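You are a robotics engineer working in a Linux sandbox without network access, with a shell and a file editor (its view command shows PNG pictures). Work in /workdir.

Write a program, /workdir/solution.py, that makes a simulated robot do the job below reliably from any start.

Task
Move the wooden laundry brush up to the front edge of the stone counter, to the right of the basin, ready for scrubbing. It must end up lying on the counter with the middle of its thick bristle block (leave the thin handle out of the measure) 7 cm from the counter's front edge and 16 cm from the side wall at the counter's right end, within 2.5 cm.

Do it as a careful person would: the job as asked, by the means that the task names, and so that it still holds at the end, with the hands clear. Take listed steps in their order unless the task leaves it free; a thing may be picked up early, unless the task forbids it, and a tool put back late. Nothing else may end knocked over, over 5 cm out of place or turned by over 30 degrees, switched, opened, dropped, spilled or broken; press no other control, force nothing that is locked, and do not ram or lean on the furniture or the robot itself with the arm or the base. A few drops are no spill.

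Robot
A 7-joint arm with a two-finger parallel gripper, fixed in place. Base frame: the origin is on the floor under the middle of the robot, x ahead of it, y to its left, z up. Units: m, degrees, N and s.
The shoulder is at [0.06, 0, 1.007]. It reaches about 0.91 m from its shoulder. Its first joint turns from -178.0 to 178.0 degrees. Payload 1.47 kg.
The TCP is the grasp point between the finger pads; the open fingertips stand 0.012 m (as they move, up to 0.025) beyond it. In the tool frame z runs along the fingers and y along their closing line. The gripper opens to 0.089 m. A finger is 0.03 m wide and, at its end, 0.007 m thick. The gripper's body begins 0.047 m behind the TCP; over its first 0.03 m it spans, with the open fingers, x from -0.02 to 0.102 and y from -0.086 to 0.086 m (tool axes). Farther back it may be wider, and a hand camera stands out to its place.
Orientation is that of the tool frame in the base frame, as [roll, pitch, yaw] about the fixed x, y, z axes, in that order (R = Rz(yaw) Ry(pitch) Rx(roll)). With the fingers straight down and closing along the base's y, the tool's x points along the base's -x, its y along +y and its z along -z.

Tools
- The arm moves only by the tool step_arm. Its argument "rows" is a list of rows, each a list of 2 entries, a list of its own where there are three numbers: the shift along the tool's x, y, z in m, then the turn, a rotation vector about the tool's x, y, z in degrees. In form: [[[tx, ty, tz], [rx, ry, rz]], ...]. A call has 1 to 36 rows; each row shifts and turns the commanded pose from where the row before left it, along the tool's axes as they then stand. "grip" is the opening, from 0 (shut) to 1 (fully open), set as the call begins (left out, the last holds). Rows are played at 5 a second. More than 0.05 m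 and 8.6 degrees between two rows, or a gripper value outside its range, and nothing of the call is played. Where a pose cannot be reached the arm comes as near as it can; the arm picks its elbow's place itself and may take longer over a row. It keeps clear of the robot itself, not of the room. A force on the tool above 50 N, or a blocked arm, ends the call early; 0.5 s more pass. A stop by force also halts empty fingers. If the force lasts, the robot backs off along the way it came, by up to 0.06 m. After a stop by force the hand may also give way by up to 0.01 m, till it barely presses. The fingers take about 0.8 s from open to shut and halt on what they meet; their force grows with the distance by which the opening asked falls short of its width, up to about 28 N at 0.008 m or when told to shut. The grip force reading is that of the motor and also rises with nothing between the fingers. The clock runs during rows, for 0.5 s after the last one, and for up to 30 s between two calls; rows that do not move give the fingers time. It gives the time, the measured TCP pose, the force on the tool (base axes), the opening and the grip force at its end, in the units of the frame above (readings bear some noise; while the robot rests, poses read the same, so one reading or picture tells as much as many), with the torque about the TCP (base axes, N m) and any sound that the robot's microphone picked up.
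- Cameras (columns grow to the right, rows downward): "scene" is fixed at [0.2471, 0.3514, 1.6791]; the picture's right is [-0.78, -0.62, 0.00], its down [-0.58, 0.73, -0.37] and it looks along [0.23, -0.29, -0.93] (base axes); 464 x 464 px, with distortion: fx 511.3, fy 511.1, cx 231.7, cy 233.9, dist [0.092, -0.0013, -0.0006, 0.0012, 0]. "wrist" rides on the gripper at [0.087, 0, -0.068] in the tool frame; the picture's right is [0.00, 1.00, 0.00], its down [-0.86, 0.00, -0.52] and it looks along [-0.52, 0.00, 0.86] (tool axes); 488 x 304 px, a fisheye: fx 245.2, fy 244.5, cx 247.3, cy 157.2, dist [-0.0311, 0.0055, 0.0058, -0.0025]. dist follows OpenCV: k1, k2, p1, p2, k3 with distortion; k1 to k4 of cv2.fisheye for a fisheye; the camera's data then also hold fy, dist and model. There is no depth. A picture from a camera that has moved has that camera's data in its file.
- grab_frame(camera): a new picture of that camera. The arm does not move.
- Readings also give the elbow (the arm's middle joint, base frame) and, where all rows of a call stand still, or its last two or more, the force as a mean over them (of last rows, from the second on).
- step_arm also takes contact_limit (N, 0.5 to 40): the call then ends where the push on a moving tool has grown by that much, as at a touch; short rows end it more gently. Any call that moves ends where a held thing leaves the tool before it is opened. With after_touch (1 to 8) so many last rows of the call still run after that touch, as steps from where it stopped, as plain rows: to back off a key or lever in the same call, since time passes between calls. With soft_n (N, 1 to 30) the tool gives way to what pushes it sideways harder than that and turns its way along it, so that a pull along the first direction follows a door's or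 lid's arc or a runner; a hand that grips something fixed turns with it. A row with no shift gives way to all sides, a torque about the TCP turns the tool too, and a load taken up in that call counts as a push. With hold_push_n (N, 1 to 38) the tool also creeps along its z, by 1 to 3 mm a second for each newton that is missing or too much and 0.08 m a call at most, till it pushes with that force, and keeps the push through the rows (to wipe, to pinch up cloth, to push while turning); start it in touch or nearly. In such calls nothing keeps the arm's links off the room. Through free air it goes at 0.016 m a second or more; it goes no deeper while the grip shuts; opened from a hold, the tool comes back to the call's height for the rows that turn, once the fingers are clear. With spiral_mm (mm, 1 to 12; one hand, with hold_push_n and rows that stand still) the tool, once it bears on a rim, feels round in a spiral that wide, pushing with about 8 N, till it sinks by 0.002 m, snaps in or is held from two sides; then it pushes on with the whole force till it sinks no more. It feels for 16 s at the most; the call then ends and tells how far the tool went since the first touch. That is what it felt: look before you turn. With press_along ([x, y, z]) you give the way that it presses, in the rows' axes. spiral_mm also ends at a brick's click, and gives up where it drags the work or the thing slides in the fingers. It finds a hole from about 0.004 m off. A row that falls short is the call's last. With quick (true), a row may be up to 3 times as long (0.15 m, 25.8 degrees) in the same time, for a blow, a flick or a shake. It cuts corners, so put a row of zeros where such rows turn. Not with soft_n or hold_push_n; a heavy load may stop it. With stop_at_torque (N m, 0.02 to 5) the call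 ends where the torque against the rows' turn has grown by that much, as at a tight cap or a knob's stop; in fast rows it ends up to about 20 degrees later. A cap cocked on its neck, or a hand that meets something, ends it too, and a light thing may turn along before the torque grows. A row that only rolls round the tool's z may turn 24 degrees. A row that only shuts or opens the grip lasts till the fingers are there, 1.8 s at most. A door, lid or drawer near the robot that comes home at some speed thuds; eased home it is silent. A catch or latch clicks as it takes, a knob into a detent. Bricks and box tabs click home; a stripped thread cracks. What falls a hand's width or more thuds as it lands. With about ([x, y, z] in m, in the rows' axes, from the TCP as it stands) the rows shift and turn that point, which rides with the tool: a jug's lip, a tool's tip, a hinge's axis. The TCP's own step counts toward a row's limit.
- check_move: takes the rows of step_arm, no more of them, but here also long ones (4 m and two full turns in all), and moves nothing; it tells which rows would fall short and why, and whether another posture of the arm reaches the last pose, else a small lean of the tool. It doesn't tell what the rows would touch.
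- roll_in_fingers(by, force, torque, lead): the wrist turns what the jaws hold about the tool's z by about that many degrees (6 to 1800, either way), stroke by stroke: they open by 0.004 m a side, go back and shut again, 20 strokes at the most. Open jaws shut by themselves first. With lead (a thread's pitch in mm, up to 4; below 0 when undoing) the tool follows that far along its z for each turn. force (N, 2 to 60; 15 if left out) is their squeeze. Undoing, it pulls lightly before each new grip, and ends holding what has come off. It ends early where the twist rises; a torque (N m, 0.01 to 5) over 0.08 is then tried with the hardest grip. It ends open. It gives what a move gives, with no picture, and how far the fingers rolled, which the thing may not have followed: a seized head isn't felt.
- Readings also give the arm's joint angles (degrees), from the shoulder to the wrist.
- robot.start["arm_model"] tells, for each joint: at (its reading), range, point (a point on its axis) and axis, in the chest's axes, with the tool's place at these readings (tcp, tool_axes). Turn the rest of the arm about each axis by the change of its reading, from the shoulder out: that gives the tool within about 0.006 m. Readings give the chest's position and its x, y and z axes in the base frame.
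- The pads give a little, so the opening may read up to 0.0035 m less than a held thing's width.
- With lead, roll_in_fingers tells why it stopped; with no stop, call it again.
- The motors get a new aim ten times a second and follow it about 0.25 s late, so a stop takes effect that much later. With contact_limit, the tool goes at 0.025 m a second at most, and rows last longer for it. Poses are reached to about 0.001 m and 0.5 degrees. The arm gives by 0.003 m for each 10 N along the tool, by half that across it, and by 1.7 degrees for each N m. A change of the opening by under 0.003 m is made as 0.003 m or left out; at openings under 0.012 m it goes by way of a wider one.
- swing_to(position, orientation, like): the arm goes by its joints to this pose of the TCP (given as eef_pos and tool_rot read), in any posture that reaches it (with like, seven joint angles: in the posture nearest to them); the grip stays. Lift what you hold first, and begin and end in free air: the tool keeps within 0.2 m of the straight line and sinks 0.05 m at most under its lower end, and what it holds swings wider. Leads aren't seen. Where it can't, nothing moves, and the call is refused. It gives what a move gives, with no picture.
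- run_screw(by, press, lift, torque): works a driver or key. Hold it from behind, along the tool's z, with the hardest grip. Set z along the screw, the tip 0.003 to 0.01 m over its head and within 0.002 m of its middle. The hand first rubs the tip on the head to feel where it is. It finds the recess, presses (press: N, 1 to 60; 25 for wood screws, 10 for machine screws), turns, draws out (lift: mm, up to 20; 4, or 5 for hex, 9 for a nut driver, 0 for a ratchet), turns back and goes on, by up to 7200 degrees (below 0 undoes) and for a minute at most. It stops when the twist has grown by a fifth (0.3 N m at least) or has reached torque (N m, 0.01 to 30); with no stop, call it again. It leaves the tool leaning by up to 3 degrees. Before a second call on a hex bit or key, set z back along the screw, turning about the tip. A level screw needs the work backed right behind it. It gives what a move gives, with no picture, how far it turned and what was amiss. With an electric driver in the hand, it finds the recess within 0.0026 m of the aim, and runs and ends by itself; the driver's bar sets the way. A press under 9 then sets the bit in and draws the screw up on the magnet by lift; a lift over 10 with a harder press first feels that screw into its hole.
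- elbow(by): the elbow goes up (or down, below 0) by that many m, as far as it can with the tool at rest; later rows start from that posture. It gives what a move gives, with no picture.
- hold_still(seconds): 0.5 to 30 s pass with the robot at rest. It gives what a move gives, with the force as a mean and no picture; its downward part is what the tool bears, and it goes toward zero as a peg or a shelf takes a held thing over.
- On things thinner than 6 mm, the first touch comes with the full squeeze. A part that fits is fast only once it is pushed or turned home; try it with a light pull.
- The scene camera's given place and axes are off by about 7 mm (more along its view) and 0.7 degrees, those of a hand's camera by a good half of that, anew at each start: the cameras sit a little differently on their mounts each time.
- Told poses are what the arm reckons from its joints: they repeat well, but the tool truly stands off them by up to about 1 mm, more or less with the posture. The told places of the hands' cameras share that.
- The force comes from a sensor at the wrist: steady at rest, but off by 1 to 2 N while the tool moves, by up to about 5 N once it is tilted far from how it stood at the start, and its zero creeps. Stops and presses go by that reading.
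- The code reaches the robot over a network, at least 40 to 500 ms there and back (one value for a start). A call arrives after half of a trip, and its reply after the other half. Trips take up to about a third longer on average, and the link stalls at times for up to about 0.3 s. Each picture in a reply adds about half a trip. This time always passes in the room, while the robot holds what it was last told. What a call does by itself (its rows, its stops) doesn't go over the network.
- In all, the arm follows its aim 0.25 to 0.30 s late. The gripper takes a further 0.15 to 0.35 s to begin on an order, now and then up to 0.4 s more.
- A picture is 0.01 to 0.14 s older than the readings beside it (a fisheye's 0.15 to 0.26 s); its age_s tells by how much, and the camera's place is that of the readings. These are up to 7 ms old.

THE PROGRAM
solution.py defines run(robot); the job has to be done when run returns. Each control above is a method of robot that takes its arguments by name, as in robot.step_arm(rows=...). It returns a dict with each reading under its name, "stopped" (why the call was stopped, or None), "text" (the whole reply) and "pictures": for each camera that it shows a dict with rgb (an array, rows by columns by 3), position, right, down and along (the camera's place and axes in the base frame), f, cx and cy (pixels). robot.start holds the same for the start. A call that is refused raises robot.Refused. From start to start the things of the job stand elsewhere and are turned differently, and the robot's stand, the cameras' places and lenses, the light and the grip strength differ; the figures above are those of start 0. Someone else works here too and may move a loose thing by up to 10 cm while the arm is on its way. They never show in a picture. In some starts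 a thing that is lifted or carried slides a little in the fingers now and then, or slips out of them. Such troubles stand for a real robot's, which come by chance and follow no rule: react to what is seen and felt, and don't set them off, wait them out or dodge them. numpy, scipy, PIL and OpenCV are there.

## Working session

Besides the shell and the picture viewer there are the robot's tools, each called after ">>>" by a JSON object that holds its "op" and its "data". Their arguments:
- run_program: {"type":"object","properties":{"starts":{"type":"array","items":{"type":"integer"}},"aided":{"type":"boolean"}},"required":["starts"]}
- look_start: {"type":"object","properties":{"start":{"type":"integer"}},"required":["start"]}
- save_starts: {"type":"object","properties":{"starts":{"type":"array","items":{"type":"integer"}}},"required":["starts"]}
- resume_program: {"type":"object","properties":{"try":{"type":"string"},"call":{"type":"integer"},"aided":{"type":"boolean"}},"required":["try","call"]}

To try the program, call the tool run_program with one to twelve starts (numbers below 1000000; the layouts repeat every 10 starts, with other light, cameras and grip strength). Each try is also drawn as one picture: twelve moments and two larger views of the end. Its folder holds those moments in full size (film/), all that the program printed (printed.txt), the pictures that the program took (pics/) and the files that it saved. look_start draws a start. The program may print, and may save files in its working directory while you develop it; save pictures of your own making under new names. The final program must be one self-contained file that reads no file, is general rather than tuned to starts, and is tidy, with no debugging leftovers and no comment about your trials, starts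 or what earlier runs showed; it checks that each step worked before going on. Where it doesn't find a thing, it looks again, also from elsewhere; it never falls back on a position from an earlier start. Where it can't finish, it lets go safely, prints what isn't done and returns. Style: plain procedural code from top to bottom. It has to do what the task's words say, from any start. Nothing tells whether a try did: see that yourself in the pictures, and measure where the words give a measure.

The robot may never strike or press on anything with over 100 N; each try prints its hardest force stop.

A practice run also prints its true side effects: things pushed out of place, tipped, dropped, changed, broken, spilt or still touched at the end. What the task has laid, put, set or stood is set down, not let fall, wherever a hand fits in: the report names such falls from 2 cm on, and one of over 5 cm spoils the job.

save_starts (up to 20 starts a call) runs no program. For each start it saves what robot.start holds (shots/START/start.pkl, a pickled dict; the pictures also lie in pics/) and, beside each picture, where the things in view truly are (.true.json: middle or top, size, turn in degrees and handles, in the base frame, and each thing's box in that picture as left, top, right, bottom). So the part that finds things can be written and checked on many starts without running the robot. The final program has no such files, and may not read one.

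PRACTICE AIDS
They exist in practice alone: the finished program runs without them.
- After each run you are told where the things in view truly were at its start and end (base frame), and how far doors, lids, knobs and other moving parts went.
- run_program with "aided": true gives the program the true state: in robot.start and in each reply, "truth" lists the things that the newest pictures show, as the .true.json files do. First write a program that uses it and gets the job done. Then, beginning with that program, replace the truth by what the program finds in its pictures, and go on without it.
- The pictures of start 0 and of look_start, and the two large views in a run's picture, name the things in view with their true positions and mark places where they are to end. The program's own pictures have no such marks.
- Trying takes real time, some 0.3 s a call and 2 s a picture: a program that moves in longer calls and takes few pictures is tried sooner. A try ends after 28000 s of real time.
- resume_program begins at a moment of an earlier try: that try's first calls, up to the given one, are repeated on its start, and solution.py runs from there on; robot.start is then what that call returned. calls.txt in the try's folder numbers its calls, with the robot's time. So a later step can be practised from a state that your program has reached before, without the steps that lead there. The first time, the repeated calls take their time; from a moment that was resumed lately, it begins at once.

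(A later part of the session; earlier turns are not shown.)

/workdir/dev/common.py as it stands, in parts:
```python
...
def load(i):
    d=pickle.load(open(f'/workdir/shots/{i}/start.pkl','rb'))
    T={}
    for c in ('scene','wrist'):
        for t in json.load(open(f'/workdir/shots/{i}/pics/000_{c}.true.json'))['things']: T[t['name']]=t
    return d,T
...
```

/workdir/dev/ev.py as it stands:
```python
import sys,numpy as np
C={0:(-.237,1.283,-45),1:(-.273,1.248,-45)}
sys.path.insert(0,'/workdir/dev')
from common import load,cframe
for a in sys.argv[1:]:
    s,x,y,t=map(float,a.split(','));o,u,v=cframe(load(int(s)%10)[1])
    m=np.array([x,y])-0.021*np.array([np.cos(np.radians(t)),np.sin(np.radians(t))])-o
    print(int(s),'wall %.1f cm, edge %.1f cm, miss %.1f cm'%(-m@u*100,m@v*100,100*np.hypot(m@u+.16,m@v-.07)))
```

>>> {"op": "run_program", "data": {"starts": [510,621,732,843,954,1065,1176,1287,1398,1409]}}

```text
start 510: the program ran to its end; ended at 98 s after 34 calls; force stops 0; side effects: none; picture: runs/021_start510/film.png
truly, at the start (base frame, m): wooden laundry brush middle [0.57, 0.275, 0.852], turned -35.0 degrees; stone counter middle [-0.237, 1.283, 0.837], turned -45.0 degrees; tissue middle [0.526, 0.04, 1.344], its own corners [[0.573, 0.083, 1.294], [0.478, -0.003, 1.294], [0.483, -0.002, 1.393], [0.567, 0.083, 1.394]], 7% lying open; hanging tissue pack middle [0.529, 0.037, 1.568], turned -135.0 degrees; sliding bathroom door middle [0.797, -0.047, 1.034], slid to 0.658 (shut 0.0, open 0.658)
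truly, at the end (base frame, m): wooden laundry brush middle [0.474, 0.108, 0.852], turned -45.0 degrees; stone counter middle [-0.237, 1.283, 0.837], turned -45.0 degrees; tissue middle [0.526, 0.04, 1.344], its own corners [[0.573, 0.083, 1.294], [0.478, -0.003, 1.294], [0.483, -0.002, 1.393], [0.567, 0.083, 1.394]], 7% lying open; pink face wash bottle middle [0.583, 0.485, 0.888], turned -95.0 degrees; dry shampoo can middle [0.757, 0.386, 0.96], turned 65.0 degrees; big detergent jug middle [0.151, 0.447, 0.952], turned -52.0 degrees; tooth glass middle [0.666, 0.477, 0.883], turned -45.0 degrees
truly, parts that move: sliding bathroom door slides from 0 (shut) to 658 (open) mm: 658 at the start, 658 to 658 on the way, 658 at the end; pink face wash bottle lid turns from 0 (shut) to 150 (open) degrees: 118 at the start, 118 to 118 on the way, 118 at the end; basin tap lever turns from 0 (shut) to 28 (open) degrees: -0 at the start, -0 to -0 on the way, -0 at the end; dry shampoo nozzle slides from 0 (shut) to 4 (open) mm: -0 at the start, -0 to -0 on the way, -0 at the end
Done: the brush lies at its place.

start 621: the program ran to its end; ended at 92 s after 31 calls; force stops 0; side effects: none; picture: runs/021_start621/film.png
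truly, at the start (base frame, m): wooden laundry brush middle [0.609, 0.274, 0.852], turned -35.0 degrees; stone counter middle [-0.272, 1.248, 0.837], turned -45.0 degrees; tissue middle [0.49, 0.005, 1.344], its own corners [[0.538, 0.048, 1.294], [0.443, -0.039, 1.294], [0.448, -0.038, 1.393], [0.532, 0.048, 1.394]], 7% lying open; spare key middle [0.646, 0.097, 1.291], turned -135.0 degrees; hanging tissue pack middle [0.494, 0.001, 1.568], turned -135.0 degrees
truly, at the end (base frame, m): wooden laundry brush middle [0.441, 0.074, 0.852], turned -44.0 degrees; stone counter middle [-0.272, 1.248, 0.837], turned -45.0 degrees; tissue middle [0.49, 0.005, 1.344], its own corners [[0.538, 0.048, 1.294], [0.443, -0.039, 1.294], [0.448, -0.038, 1.393], [0.532, 0.048, 1.394]], 7% lying open; spare key middle [0.646, 0.097, 1.291], turned -135.0 degrees; pink face wash bottle lid middle [0.583, 0.438, 0.955], turned to 118.0 degrees (shut 0.0, open 150.0); big detergent jug middle [0.116, 0.412, 0.952], turned -52.0 degrees; pink face wash bottle middle [0.556, 0.441, 0.888], turned -95.0 degrees; dry shampoo can middle [0.73, 0.342, 0.96], turned 65.0 degrees; toothbrush middle [0.65, 0.414, 0.929], turned -47.0 degrees
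truly, parts that move: pink face wash bottle lid turns from 0 (shut) to 150 (open) degrees: 118 at the start, 118 to 118 on the way, 118 at the end; basin tap lever turns from 0 (shut) to 28 (open) degrees: -0 at the start, -0 to -0 on the way, -0 at the end
Done: the brush lies at its place.

start 732: the program ran to its end; ended at 77 s after 29 calls; force stops 0; side effects: none; picture: runs/021_start732/film.png
truly, at the start (base frame, m): wooden laundry brush middle [0.678, 0.155, 0.852], turned -35.0 degrees; stone counter middle [-0.167, 1.213, 0.837], turned -45.0 degrees; big detergent jug middle [0.222, 0.377, 0.952], turned -52.0 degrees; tissue middle [0.596, -0.03, 1.344], its own corners [[0.644, 0.013, 1.294], [0.549, -0.074, 1.294], [0.554, -0.073, 1.393], [0.638, 0.013, 1.394]], 7% lying open
truly, at the end (base frame, m): wooden laundry brush middle [0.537, 0.038, 0.852], turned -45.0 degrees; stone counter middle [-0.167, 1.213, 0.837], turned -45.0 degrees; tissue middle [0.596, -0.03, 1.344], its own corners [[0.644, 0.013, 1.294], [0.549, -0.074, 1.294], [0.554, -0.073, 1.393], [0.638, 0.013, 1.394]], 7% lying open; big detergent jug middle [0.222, 0.377, 0.952], turned -52.0 degrees; pink face wash bottle middle [0.655, 0.413, 0.888], turned -95.0 degrees; dry shampoo can middle [0.829, 0.314, 0.96], turned 65.0 degrees; toothbrush middle [0.748, 0.387, 0.929], turned -47.0 degrees
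truly, parts that move: pink face wash bottle lid turns from 0 (shut) to 150 (open) degrees: 118 at the start, 118 to 118 on the way, 118 at the end; basin tap lever turns from 0 (shut) to 28 (open) degrees: -0 at the start, -0 to -0 on the way, -0 at the end; dry shampoo nozzle slides from 0 (shut) to 4 (open) mm: -0 at the start, -0 to -0 on the way, -0 at the end
Done: the brush lies at its place.

start 843: the program ran to its end; ended at 83 s after 31 calls; force stops 0; side effects: none; picture: runs/021_start843/film.png
truly, at the start (base frame, m): wooden laundry brush middle [0.633, 0.139, 0.852], turned -35.0 degrees; stone counter middle [-0.202, 1.177, 0.837], turned -45.0 degrees; tissue middle [0.561, -0.066, 1.344], its own corners [[0.609, -0.023, 1.294], [0.514, -0.109, 1.294], [0.519, -0.108, 1.393], [0.603, -0.023, 1.394]], 7% lying open; bathroom door thumb turn middle [0.597, -0.411, 0.954], turned to 90.0 degrees (shut 0.0, open 90.0); sliding bathroom door middle [0.832, -0.153, 1.034], slid to 0.658 (shut 0.0, open 0.658)
truly, at the end (base frame, m): wooden laundry brush middle [0.507, 0.002, 0.852], turned -45.0 degrees; stone counter middle [-0.202, 1.177, 0.837], turned -45.0 degrees; tissue middle [0.561, -0.066, 1.344], its own corners [[0.609, -0.023, 1.294], [0.514, -0.109, 1.294], [0.519, -0.108, 1.393], [0.603, -0.023, 1.394]], 7% lying open; pink face wash bottle lid middle [0.693, 0.328, 0.955], turned to 118.0 degrees (shut 0.0, open 150.0); sliding bathroom door middle [0.832, -0.153, 1.034], slid to 0.658 (shut 0.0, open 0.658); pink face wash bottle middle [0.667, 0.33, 0.888], turned -95.0 degrees; toothbrush middle [0.76, 0.304, 0.929], turned -47.0 degrees; dry shampoo can middle [0.84, 0.232, 0.96], turned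 65.0 degrees; tooth glass middle [0.749, 0.323, 0.883], turned -45.0 degrees; big detergent jug middle [0.187, 0.341, 0.952], turned -52.0 degrees; tooth glass middle [0.694, 0.384, 0.883], turned -45.0 degrees
truly, parts that move: bathroom door thumb turn turns from 0 (shut) to 90 (open) degrees: 90 at the start, 90 to 90 on the way, 90 at the end; sliding bathroom door slides from 0 (shut) to 658 (open) mm: 658 at the start, 658 to 658 on the way, 658 at the end; pink face wash bottle lid turns from 0 (shut) to 150 (open) degrees: 118 at the start, 118 to 118 on the way, 118 at the end; basin tap lever turns from 0 (shut) to 28 (open) degrees: -0 at the start, -0 to -0 on the way, -0 at the end; dry shampoo nozzle slides from 0 (shut) to 4 (open) mm: -0 at the start, -0 to -0 on the way, -0 at the end
Done: the brush lies at its place.

start 954: the program ran to its end; ended at 87 s after 28 calls; force stops 0; side effects: none; picture: runs/021_start954/film.png
truly, at the start (base frame, m): wooden laundry brush middle [0.688, 0.216, 0.852], turned -35.0 degrees; stone counter middle [-0.202, 1.248, 0.837], turned -45.0 degrees; detergent jug cap middle [0.169, 0.435, 1.076], turned -52.0 degrees; big detergent jug middle [0.187, 0.412, 0.952], turned -52.0 degrees; basin tap lever middle [0.506, 0.604, 0.941], turned to -0.0 degrees (shut 0.0, open 28.0); spray can cap middle [0.08, 0.587, 0.968], turned 115.0 degrees; face mist nozzle middle [0.08, 0.587, 0.964], slid to -0.0 (shut 0.0, open 0.004); pink face wash bottle lid middle [0.688, 0.404, 0.955], turned to 118.0 degrees (shut 0.0, open 150.0); striped scarf middle [0.412, 0.455, 0.742], its own corners [[0.388, 0.528, 0.731], [0.371, 0.51, 0.748], [0.368, 0.514, 0.701], [0.366, 0.511, 0.696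]], 7% lying open; small wash bowl middle [0.408, 0.448, 0.747], turned -45.0 degrees; spray can middle [0.08, 0.587, 0.895], turned 115.0 degrees; pink face wash bottle middle [0.662, 0.406, 0.888], turned -95.0 degrees; dosing cap middle [0.594, 0.533, 0.864], turned -45.0 degrees; comb middle [0.759, 0.328, 1.199], turned 60.0 degrees
truly, at the end (base frame, m): wooden laundry brush middle [0.499, 0.072, 0.852], turned -45.0 degrees; stone counter middle [-0.202, 1.248, 0.837], turned -45.0 degrees; silicone face scrubber middle [0.639, 0.019, 1.309], turned -135.0 degrees; pink face wash bottle lid middle [0.688, 0.404, 0.955], turned to 118.0 degrees (shut 0.0, open 150.0); spare key middle [0.716, 0.097, 1.291], turned -135.0 degrees; pink face wash bottle middle [0.662, 0.406, 0.888], turned -95.0 degrees; toothbrush middle [0.755, 0.379, 0.929], turned -47.0 degrees; dry shampoo can middle [0.836, 0.307, 0.96], turned 65.0 degrees; comb middle [0.759, 0.328, 1.199], turned 60.0 degrees; big detergent jug middle [0.187, 0.412, 0.952], turned -52.0 degrees; tooth glass middle [0.744, 0.398, 0.883], turned -45.0 degrees
truly, parts that move: basin tap lever turns from 0 (shut) to 28 (open) degrees: -0 at the start, -0 to -0 on the way, -0 at the end; face mist nozzle slides from 0 (shut) to 4 (open) mm: -0 at the start, -0 to -0 on the way, -0 at the end; pink face wash bottle lid turns from 0 (shut) to 150 (open) degrees: 118 at the start, 118 to 118 on the way, 118 at the end; dry shampoo nozzle slides from 0 (shut) to 4 (open) mm: -0 at the start, -0 to -0 on the way, -0 at the end
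Done: the brush lies at its place.

start 1065: the program ran to its end; ended at 78 s after 31 calls; force stops 0; side effects: none; picture: runs/021_start1065/film.png
truly, at the start (base frame, m): wooden laundry brush middle [0.582, 0.185, 0.852], turned -35.0 degrees; stone counter middle [-0.237, 1.213, 0.837], turned -45.0 degrees; tissue middle [0.526, -0.03, 1.344], its own corners [[0.573, 0.013, 1.294], [0.478, -0.074, 1.294], [0.483, -0.073, 1.393], [0.567, 0.013, 1.394]], 7% lying open; big detergent jug middle [0.151, 0.377, 0.952], turned -52.0 degrees; pink face wash bottle lid middle [0.655, 0.366, 0.955], turned to 118.0 degrees (shut 0.0, open 150.0)
truly, at the end (base frame, m): wooden laundry brush middle [0.47, 0.038, 0.852], turned -46.0 degrees; stone counter middle [-0.237, 1.213, 0.837], turned -45.0 degrees; tissue middle [0.526, -0.03, 1.344], its own corners [[0.573, 0.013, 1.294], [0.478, -0.074, 1.294], [0.483, -0.073, 1.393], [0.567, 0.013, 1.394]], 7% lying open; pink face wash bottle middle [0.629, 0.368, 0.888], turned -95.0 degrees; toothbrush middle [0.722, 0.342, 0.929], turned -47.0 degrees; dry shampoo can middle [0.802, 0.27, 0.96], turned 65.0 degrees; tooth glass middle [0.711, 0.361, 0.883], turned -45.0 degrees; big detergent jug middle [0.151, 0.377, 0.952], turned -52.0 degrees; tooth glass middle [0.656, 0.422, 0.883], turned -45.0 degrees
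truly, parts that move: pink face wash bottle lid turns from 0 (shut) to 150 (open) degrees: 118 at the start, 118 to 118 on the way, 118 at the end; basin tap lever turns from 0 (shut) to 28 (open) degrees: -0 at the start, -0 to -0 on the way, -0 at the end; dry shampoo nozzle slides from 0 (shut) to 4 (open) mm: -0 at the start, -0 to -0 on the way, -0 at the end
Done: the brush lies at its place.

start 1176: the program ran to its end; ended at 108 s after 37 calls; force stops 0; side effects: none; picture: runs/021_start1176/film.png
truly, at the start (base frame, m): wooden laundry brush middle [0.292, 0.571, 0.852], turned 10.0 degrees; stone counter middle [-1.025, 0.64, 0.837], turned 0.0 degrees; big detergent jug middle [-0.159, 0.323, 0.952], turned -7.0 degrees; basin tap lever middle [-0.069, 0.685, 0.941], turned to -0.0 degrees (shut 0.0, open 28.0); striped scarf middle [-0.03, 0.513, 0.742], its own corners [[-0.098, 0.548, 0.731], [-0.098, 0.523, 0.748], [-0.103, 0.523, 0.701], [-0.103, 0.52, 0.696]], 7% lying open; small wash bowl middle [-0.028, 0.505, 0.747], turned 0.0 degrees; pink face wash bottle lid middle [0.204, 0.672, 0.955], turned to 118.0 degrees (shut 0.0, open 150.0); dosing cap middle [0.046, 0.697, 0.864], turned 0.0 degrees; pink face wash bottle middle [0.184, 0.655, 0.888], turned -50.0 degrees; tooth glass middle [0.165, 0.712, 0.883], turned 0.0 degrees; toothbrush middle [0.269, 0.702, 0.929], turned -2.0 degrees
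truly, at the end (base frame, m): wooden laundry brush middle [0.301, 0.31, 0.852], turned 2.0 degrees; stone counter middle [-1.025, 0.64, 0.837], turned 0.0 degrees; silicone face scrubber middle [0.438, 0.365, 1.309], turned -90.0 degrees; tissue middle [0.393, 0.3, 1.344], its own corners [[0.397, 0.364, 1.294], [0.391, 0.236, 1.294], [0.394, 0.24, 1.393], [0.392, 0.36, 1.394]], 7% lying open; spare key middle [0.438, 0.475, 1.291], turned -90.0 degrees; big detergent jug middle [-0.159, 0.323, 0.952], turned -7.0 degrees; pink face wash bottle middle [0.184, 0.655, 0.888], turned -50.0 degrees; pink face wash bottle lid middle [0.204, 0.672, 0.955], turned to 118.0 degrees (shut 0.0, open 150.0)
truly, parts that move: basin tap lever turns from 0 (shut) to 28 (open) degrees: -0 at the start, -0 to -0 on the way, -0 at the end; pink face wash bottle lid turns from 0 (shut) to 150 (open) degrees: 118 at the start, 118 to 118 on the way, 118 at the end; dry shampoo nozzle slides from 0 (shut) to 4 (open) mm: -0 at the start, -0 to -0 on the way, -0 at the end
Done: the brush lies at its place.

start 1287: the program ran to its end; ended at 95 s after 32 calls; force stops 0; side effects: none; picture: runs/021_start1287/film.png
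truly, at the start (base frame, m): wooden laundry brush middle [0.549, 0.221, 0.852], turned -35.0 degrees; stone counter middle [-0.237, 1.213, 0.837], turned -45.0 degrees; sliding bathroom door middle [0.797, -0.118, 1.034], slid to 0.658 (shut 0.0, open 0.658)
truly, at the end (base frame, m): wooden laundry brush middle [0.469, 0.036, 0.852], turned -44.0 degrees; stone counter middle [-0.237, 1.213, 0.837], turned -45.0 degrees; pink face wash bottle middle [0.641, 0.356, 0.888], turned -95.0 degrees; toothbrush middle [0.735, 0.329, 0.929], turned -47.0 degrees; dry shampoo can middle [0.815, 0.257, 0.96], turned 65.0 degrees; tooth glass middle [0.724, 0.348, 0.883], turned -45.0 degrees; big detergent jug middle [0.152, 0.377, 0.952], turned -52.0 degrees
truly, parts that move: sliding bathroom door slides from 0 (shut) to 658 (open) mm: 658 at the start, 658 to 658 on the way, 658 at the end; pink face wash bottle lid turns from 0 (shut) to 150 (open) degrees: 118 at the start, 118 to 118 on the way, 118 at the end; basin tap lever turns from 0 (shut) to 28 (open) degrees: -0 at the start, -0 to -0 on the way, -0 at the end; dry shampoo nozzle slides from 0 (shut) to 4 (open) mm: -0 at the start, -0 to -0 on the way, -0 at the end
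Done: the brush lies at its place.

start 1398: the program ran to its end; ended at 97 s after 36 calls; force stops 0; side effects: none; picture: runs/021_start1398/film.png
truly, at the start (base frame, m): wooden laundry brush middle [0.341, 0.566, 0.852], turned 10.0 degrees; stone counter middle [-1.025, 0.64, 0.837], turned 0.0 degrees; pink face wash bottle lid middle [0.148, 0.672, 0.955], turned to 118.0 degrees (shut 0.0, open 150.0); pink face wash bottle middle [0.128, 0.655, 0.888], turned -50.0 degrees; big detergent jug middle [-0.159, 0.323, 0.952], turned -7.0 degrees; dry shampoo nozzle middle [0.321, 0.708, 1.094], slid to -0.0 (shut 0.0, open 0.004); toothbrush middle [0.213, 0.702, 0.929], turned -2.0 degrees; dry shampoo can middle [0.321, 0.708, 0.96], turned 110.0 degrees; tooth glass middle [0.192, 0.708, 0.883], turned 0.0 degrees; tooth glass middle [0.109, 0.712, 0.883], turned 0.0 degrees; basin tap lever middle [-0.069, 0.685, 0.941], turned to -0.0 degrees (shut 0.0, open 28.0); striped scarf middle [-0.03, 0.513, 0.742], its own corners [[-0.098, 0.548, 0.731], [-0.098, 0.523, 0.748], [-0.103, 0.523, 0.701], [-0.103, 0.52, 0.696]], 7% lying open; small wash bowl middle [-0.028, 0.505, 0.747], turned 0.0 degrees; dosing cap middle [-0.01, 0.697, 0.864], turned 0.0 degrees
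truly, at the end (base frame, m): wooden laundry brush middle [0.306, 0.316, 0.852], turned 2.0 degrees; stone counter middle [-1.025, 0.64, 0.837], turned 0.0 degrees; sliding bathroom door middle [0.646, 0.43, 1.034], slid to 0.658 (shut 0.0, open 0.658); big detergent jug middle [-0.159, 0.323, 0.952], turned -7.0 degrees; pink face wash bottle lid middle [0.148, 0.672, 0.955], turned to 118.0 degrees (shut 0.0, open 150.0); pink face wash bottle middle [0.128, 0.655, 0.888], turned -50.0 degrees
truly, parts that move: pink face wash bottle lid turns from 0 (shut) to 150 (open) degrees: 118 at the start, 118 to 118 on the way, 118 at the end; dry shampoo nozzle slides from 0 (shut) to 4 (open) mm: -0 at the start, -0 to -0 on the way, -0 at the end; basin tap lever turns from 0 (shut) to 28 (open) degrees: -0 at the start, -0 to -0 on the way, -0 at the end; sliding bathroom door slides from 0 (shut) to 658 (open) mm: 658 at the start, 658 to 658 on the way, 658 at the end
Done: the brush lies at its place.

start 1409: the program ran to its end; ended at 95 s after 33 calls; force stops 0; side effects: none; picture: runs/021_start1409/film.png
truly, at the start (base frame, m): wooden laundry brush middle [0.539, -0.241, 0.852], turned -80.0 degrees; stone counter middle [0.64, 1.025, 0.837], turned -90.0 degrees; detergent jug cap middle [0.327, 0.188, 1.076], turned -97.0 degrees; big detergent jug middle [0.323, 0.159, 0.952], turned -97.0 degrees; spray can cap middle [0.372, 0.358, 0.968], turned 70.0 degrees; face mist nozzle middle [0.372, 0.358, 0.964], slid to -0.0 (shut 0.0, open 0.004); basin tap lever middle [0.685, 0.069, 0.941], turned to -0.0 degrees (shut 0.0, open 28.0); spray can middle [0.372, 0.358, 0.895], turned 70.0 degrees; striped scarf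 middle [0.513, 0.03, 0.742], its own corners [[0.548, 0.098, 0.731], [0.523, 0.098, 0.748], [0.523, 0.103, 0.701], [0.521, 0.103, 0.696]], 7% lying open; dosing cap middle [0.697, -0.033, 0.864], turned -90.0 degrees; small wash bowl middle [0.505, 0.028, 0.747], turned -90.0 degrees; pink face wash bottle lid middle [0.672, -0.191, 0.955], turned to 118.0 degrees (shut 0.0, open 150.0); hair oil bottle middle [0.664, 0.465, 1.251], turned -93.0 degrees
truly, at the end (base frame, m): wooden laundry brush middle [0.311, -0.308, 0.852], turned -90.0 degrees; stone counter middle [0.64, 1.025, 0.837], turned -90.0 degrees; tissue middle [0.3, -0.393, 1.344], its own corners [[0.364, -0.397, 1.294], [0.236, -0.391, 1.294], [0.24, -0.394, 1.393], [0.36, -0.392, 1.394]], 7% lying open; pink face wash bottle middle [0.655, -0.171, 0.888], turned -140.0 degrees; toothbrush middle [0.702, -0.256, 0.929], turned -92.0 degrees; dry shampoo can middle [0.708, -0.364, 0.96], turned 20.0 degrees; tooth glass middle [0.708, -0.235, 0.883], turned -90.0 degrees; big detergent jug middle [0.323, 0.159, 0.952], turned -97.0 degrees; striped scarf middle [0.513, 0.03, 0.742], its own corners [[0.548, 0.098, 0.731], [0.523, 0.098, 0.748], [0.523, 0.103, 0.701], [0.521, 0.103, 0.696]], 7% lying open; small wash bowl middle [0.505, 0.028, 0.747], turned -90.0 degrees
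truly, parts that move: face mist nozzle slides from 0 (shut) to 4 (open) mm: -0 at the start, -0 to -0 on the way, -0 at the end; basin tap lever turns from 0 (shut) to 28 (open) degrees: -0 at the start, -0 to -0 on the way, -0 at the end; pink face wash bottle lid turns from 0 (shut) to 150 (open) degrees: 118 at the start, 118 to 118 on the way, 118 at the end; dry shampoo nozzle slides from 0 (shut) to 4 (open) mm: -0 at the start, -0 to -0 on the way, -0 at the end
Done: the brush lies at its place.
```

```bash
cd /workdir && python3 dev/ev.py 510,0.474,0.108,-45 621,0.441,0.074,-44 732,0.537,0.038,-45 843,0.507,0.002,-45 954,0.499,0.072,-45 1065,0.47,0.038,-46 1176,0.301,0.31,2 1287,0.469,0.036,-44 1398,0.306,0.316,2 1409,0.311,-0.308,-90
for d in runs/021*; do echo "$d: $(awk '{printf "%s", substr($4,1,1)}' $d/calls.txt)"; done
python3 - <<'E'
import glob,json,numpy as np
from PIL import Image, ImageDraw
def tcpz(j):
    r,dn,al=[np.array(j[k]) for k in('right','down','along')]
    z=-0.52*dn+0.86*al; x=-0.86*dn-0.52*al
    return np.array(j['position'])-0.087*x+0.068*z, z
for d in sorted(glob.glob('runs/021_*')):
    fs=sorted(glob.glob(d+'/pics/*_wrist.json')); a,b=[json.load(open(f)) for f in fs[-2:]]
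    (p,z),(q,z2)=tcpz(a),tcpz(b)
    print(d[5:],'set-down minus grip height mm %.1f'%(1000*((q+0.13*z2)[2]-p[2])), [round(json.load(open(f))['position'][2],3) for f in fs[4:]])
runs=['021_start1176','021_start1398']
W,H=325,203
sheet=Image.new('RGB',(W*4,H*len(runs)))
for r,run in enumerate(runs):
    fs=sorted(glob.glob(f'runs/{run}/pics/*_wrist.png'))
    for c,f in enumerate(fs[-6:-2]):
        im=Image.open(f).convert('RGB').resize((W,H)); ImageDraw.Draw(im).text((4,4),run[4:]+' '+f.split('/')[-1][:3],fill=(255,0,0)); sheet.paste(im,(c*W,r*H))
sheet.save('dev/retry2.png')
E
md5sum solution.py dev/final.py
```

```text
510 wall 16.2 cm, edge 7.2 cm, miss 0.3 cm
621 wall 16.1 cm, edge 7.4 cm, miss 0.4 cm
732 wall 16.7 cm, edge 6.7 cm, miss 0.8 cm
843 wall 16.4 cm, edge 7.0 cm, miss 0.4 cm
954 wall 16.9 cm, edge 6.4 cm, miss 1.1 cm
1065 wall 16.5 cm, edge 6.9 cm, miss 0.5 cm
1176 wall 17.0 cm, edge 6.9 cm, miss 1.0 cm
1287 wall 16.5 cm, edge 6.7 cm, miss 0.6 cm
1398 wall 16.5 cm, edge 7.5 cm, miss 0.7 cm
1409 wall 16.3 cm, edge 7.1 cm, miss 0.3 cm
runs/021_start1065: ssessesessesgsgsggsgsssgssssssg
runs/021_start1176: ssesessesgsgsggsgsssgssgsgsssgssssssg
runs/021_start1287: ssessesesssesgsgsggsgsssgssssssg
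runs/021_start1398: sesessesgsgsggsgsssgssgsgsssgssssssg
runs/021_start1409: ssesessesgsgsggsggsgsgsssgssssssg
runs/021_start510: ssesessesesssesgsgsggsgsssgssssssg
runs/021_start621: ssessesessesgsgsggsgsssgssssssg
runs/021_start732: sesessesgsgsggsgsgsssgssssssg
runs/021_start843: ssessesessesgsgsggsgsssgssssssg
runs/021_start954: ssesessesgsgsggsgsssgssssssg
021_start1065 set-down minus grip height mm 11.2 [1.009, 0.994, 0.932, 1.073]
021_start1176 set-down minus grip height mm -0.0 [1.008, 0.994, 0.939, 1.066, 0.981, 0.926, 1.046]
021_start1287 set-down minus grip height mm -0.3 [1.008, 1.003, 0.931, 1.061]
021_start1398 set-down minus grip height mm 1.1 [1.008, 1.002, 0.954, 1.082, 0.988, 0.926, 1.047]
021_start1409 set-down minus grip height mm -0.8 [1.008, 1.005, 1.005, 1.072, 1.006, 0.931, 1.061]
021_start510 set-down minus grip height mm -0.7 [1.007, 1.007, 0.932, 1.062]
021_start621 set-down minus grip height mm 0.5 [1.008, 0.995, 0.93, 1.058]
021_start732 set-down minus grip height mm -0.4 [1.008, 0.996, 0.993, 0.931, 1.058]
021_start843 set-down minus grip height mm -0.6 [1.009, 1.007, 0.931, 1.061]
021_start954 set-down minus grip height mm -0.2 [1.008, 0.997, 0.931, 1.061]
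48ae975f4ad39346376010ecb51d8710  solution.py
48ae975f4ad39346376010ecb51d8710  dev/final.py
```

View /workdir/dev/retry2.png

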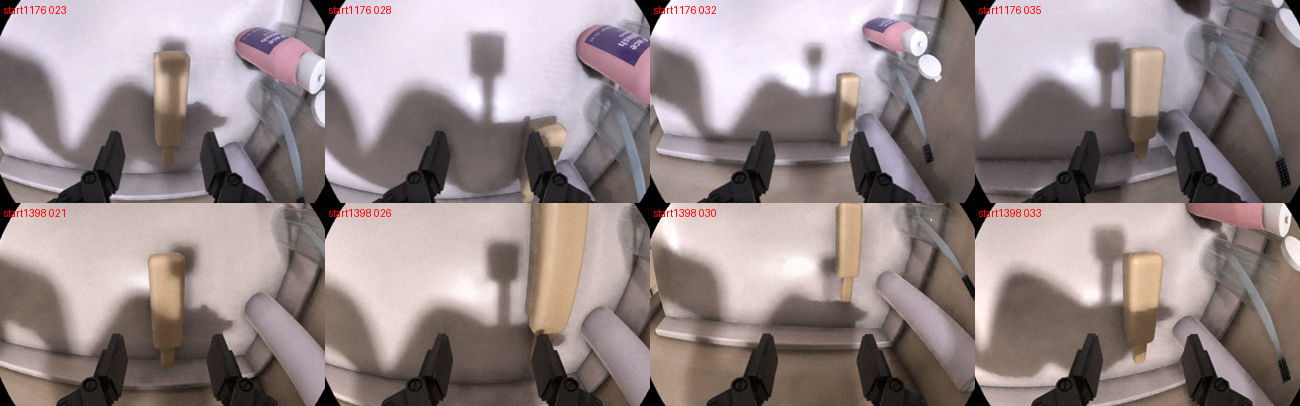

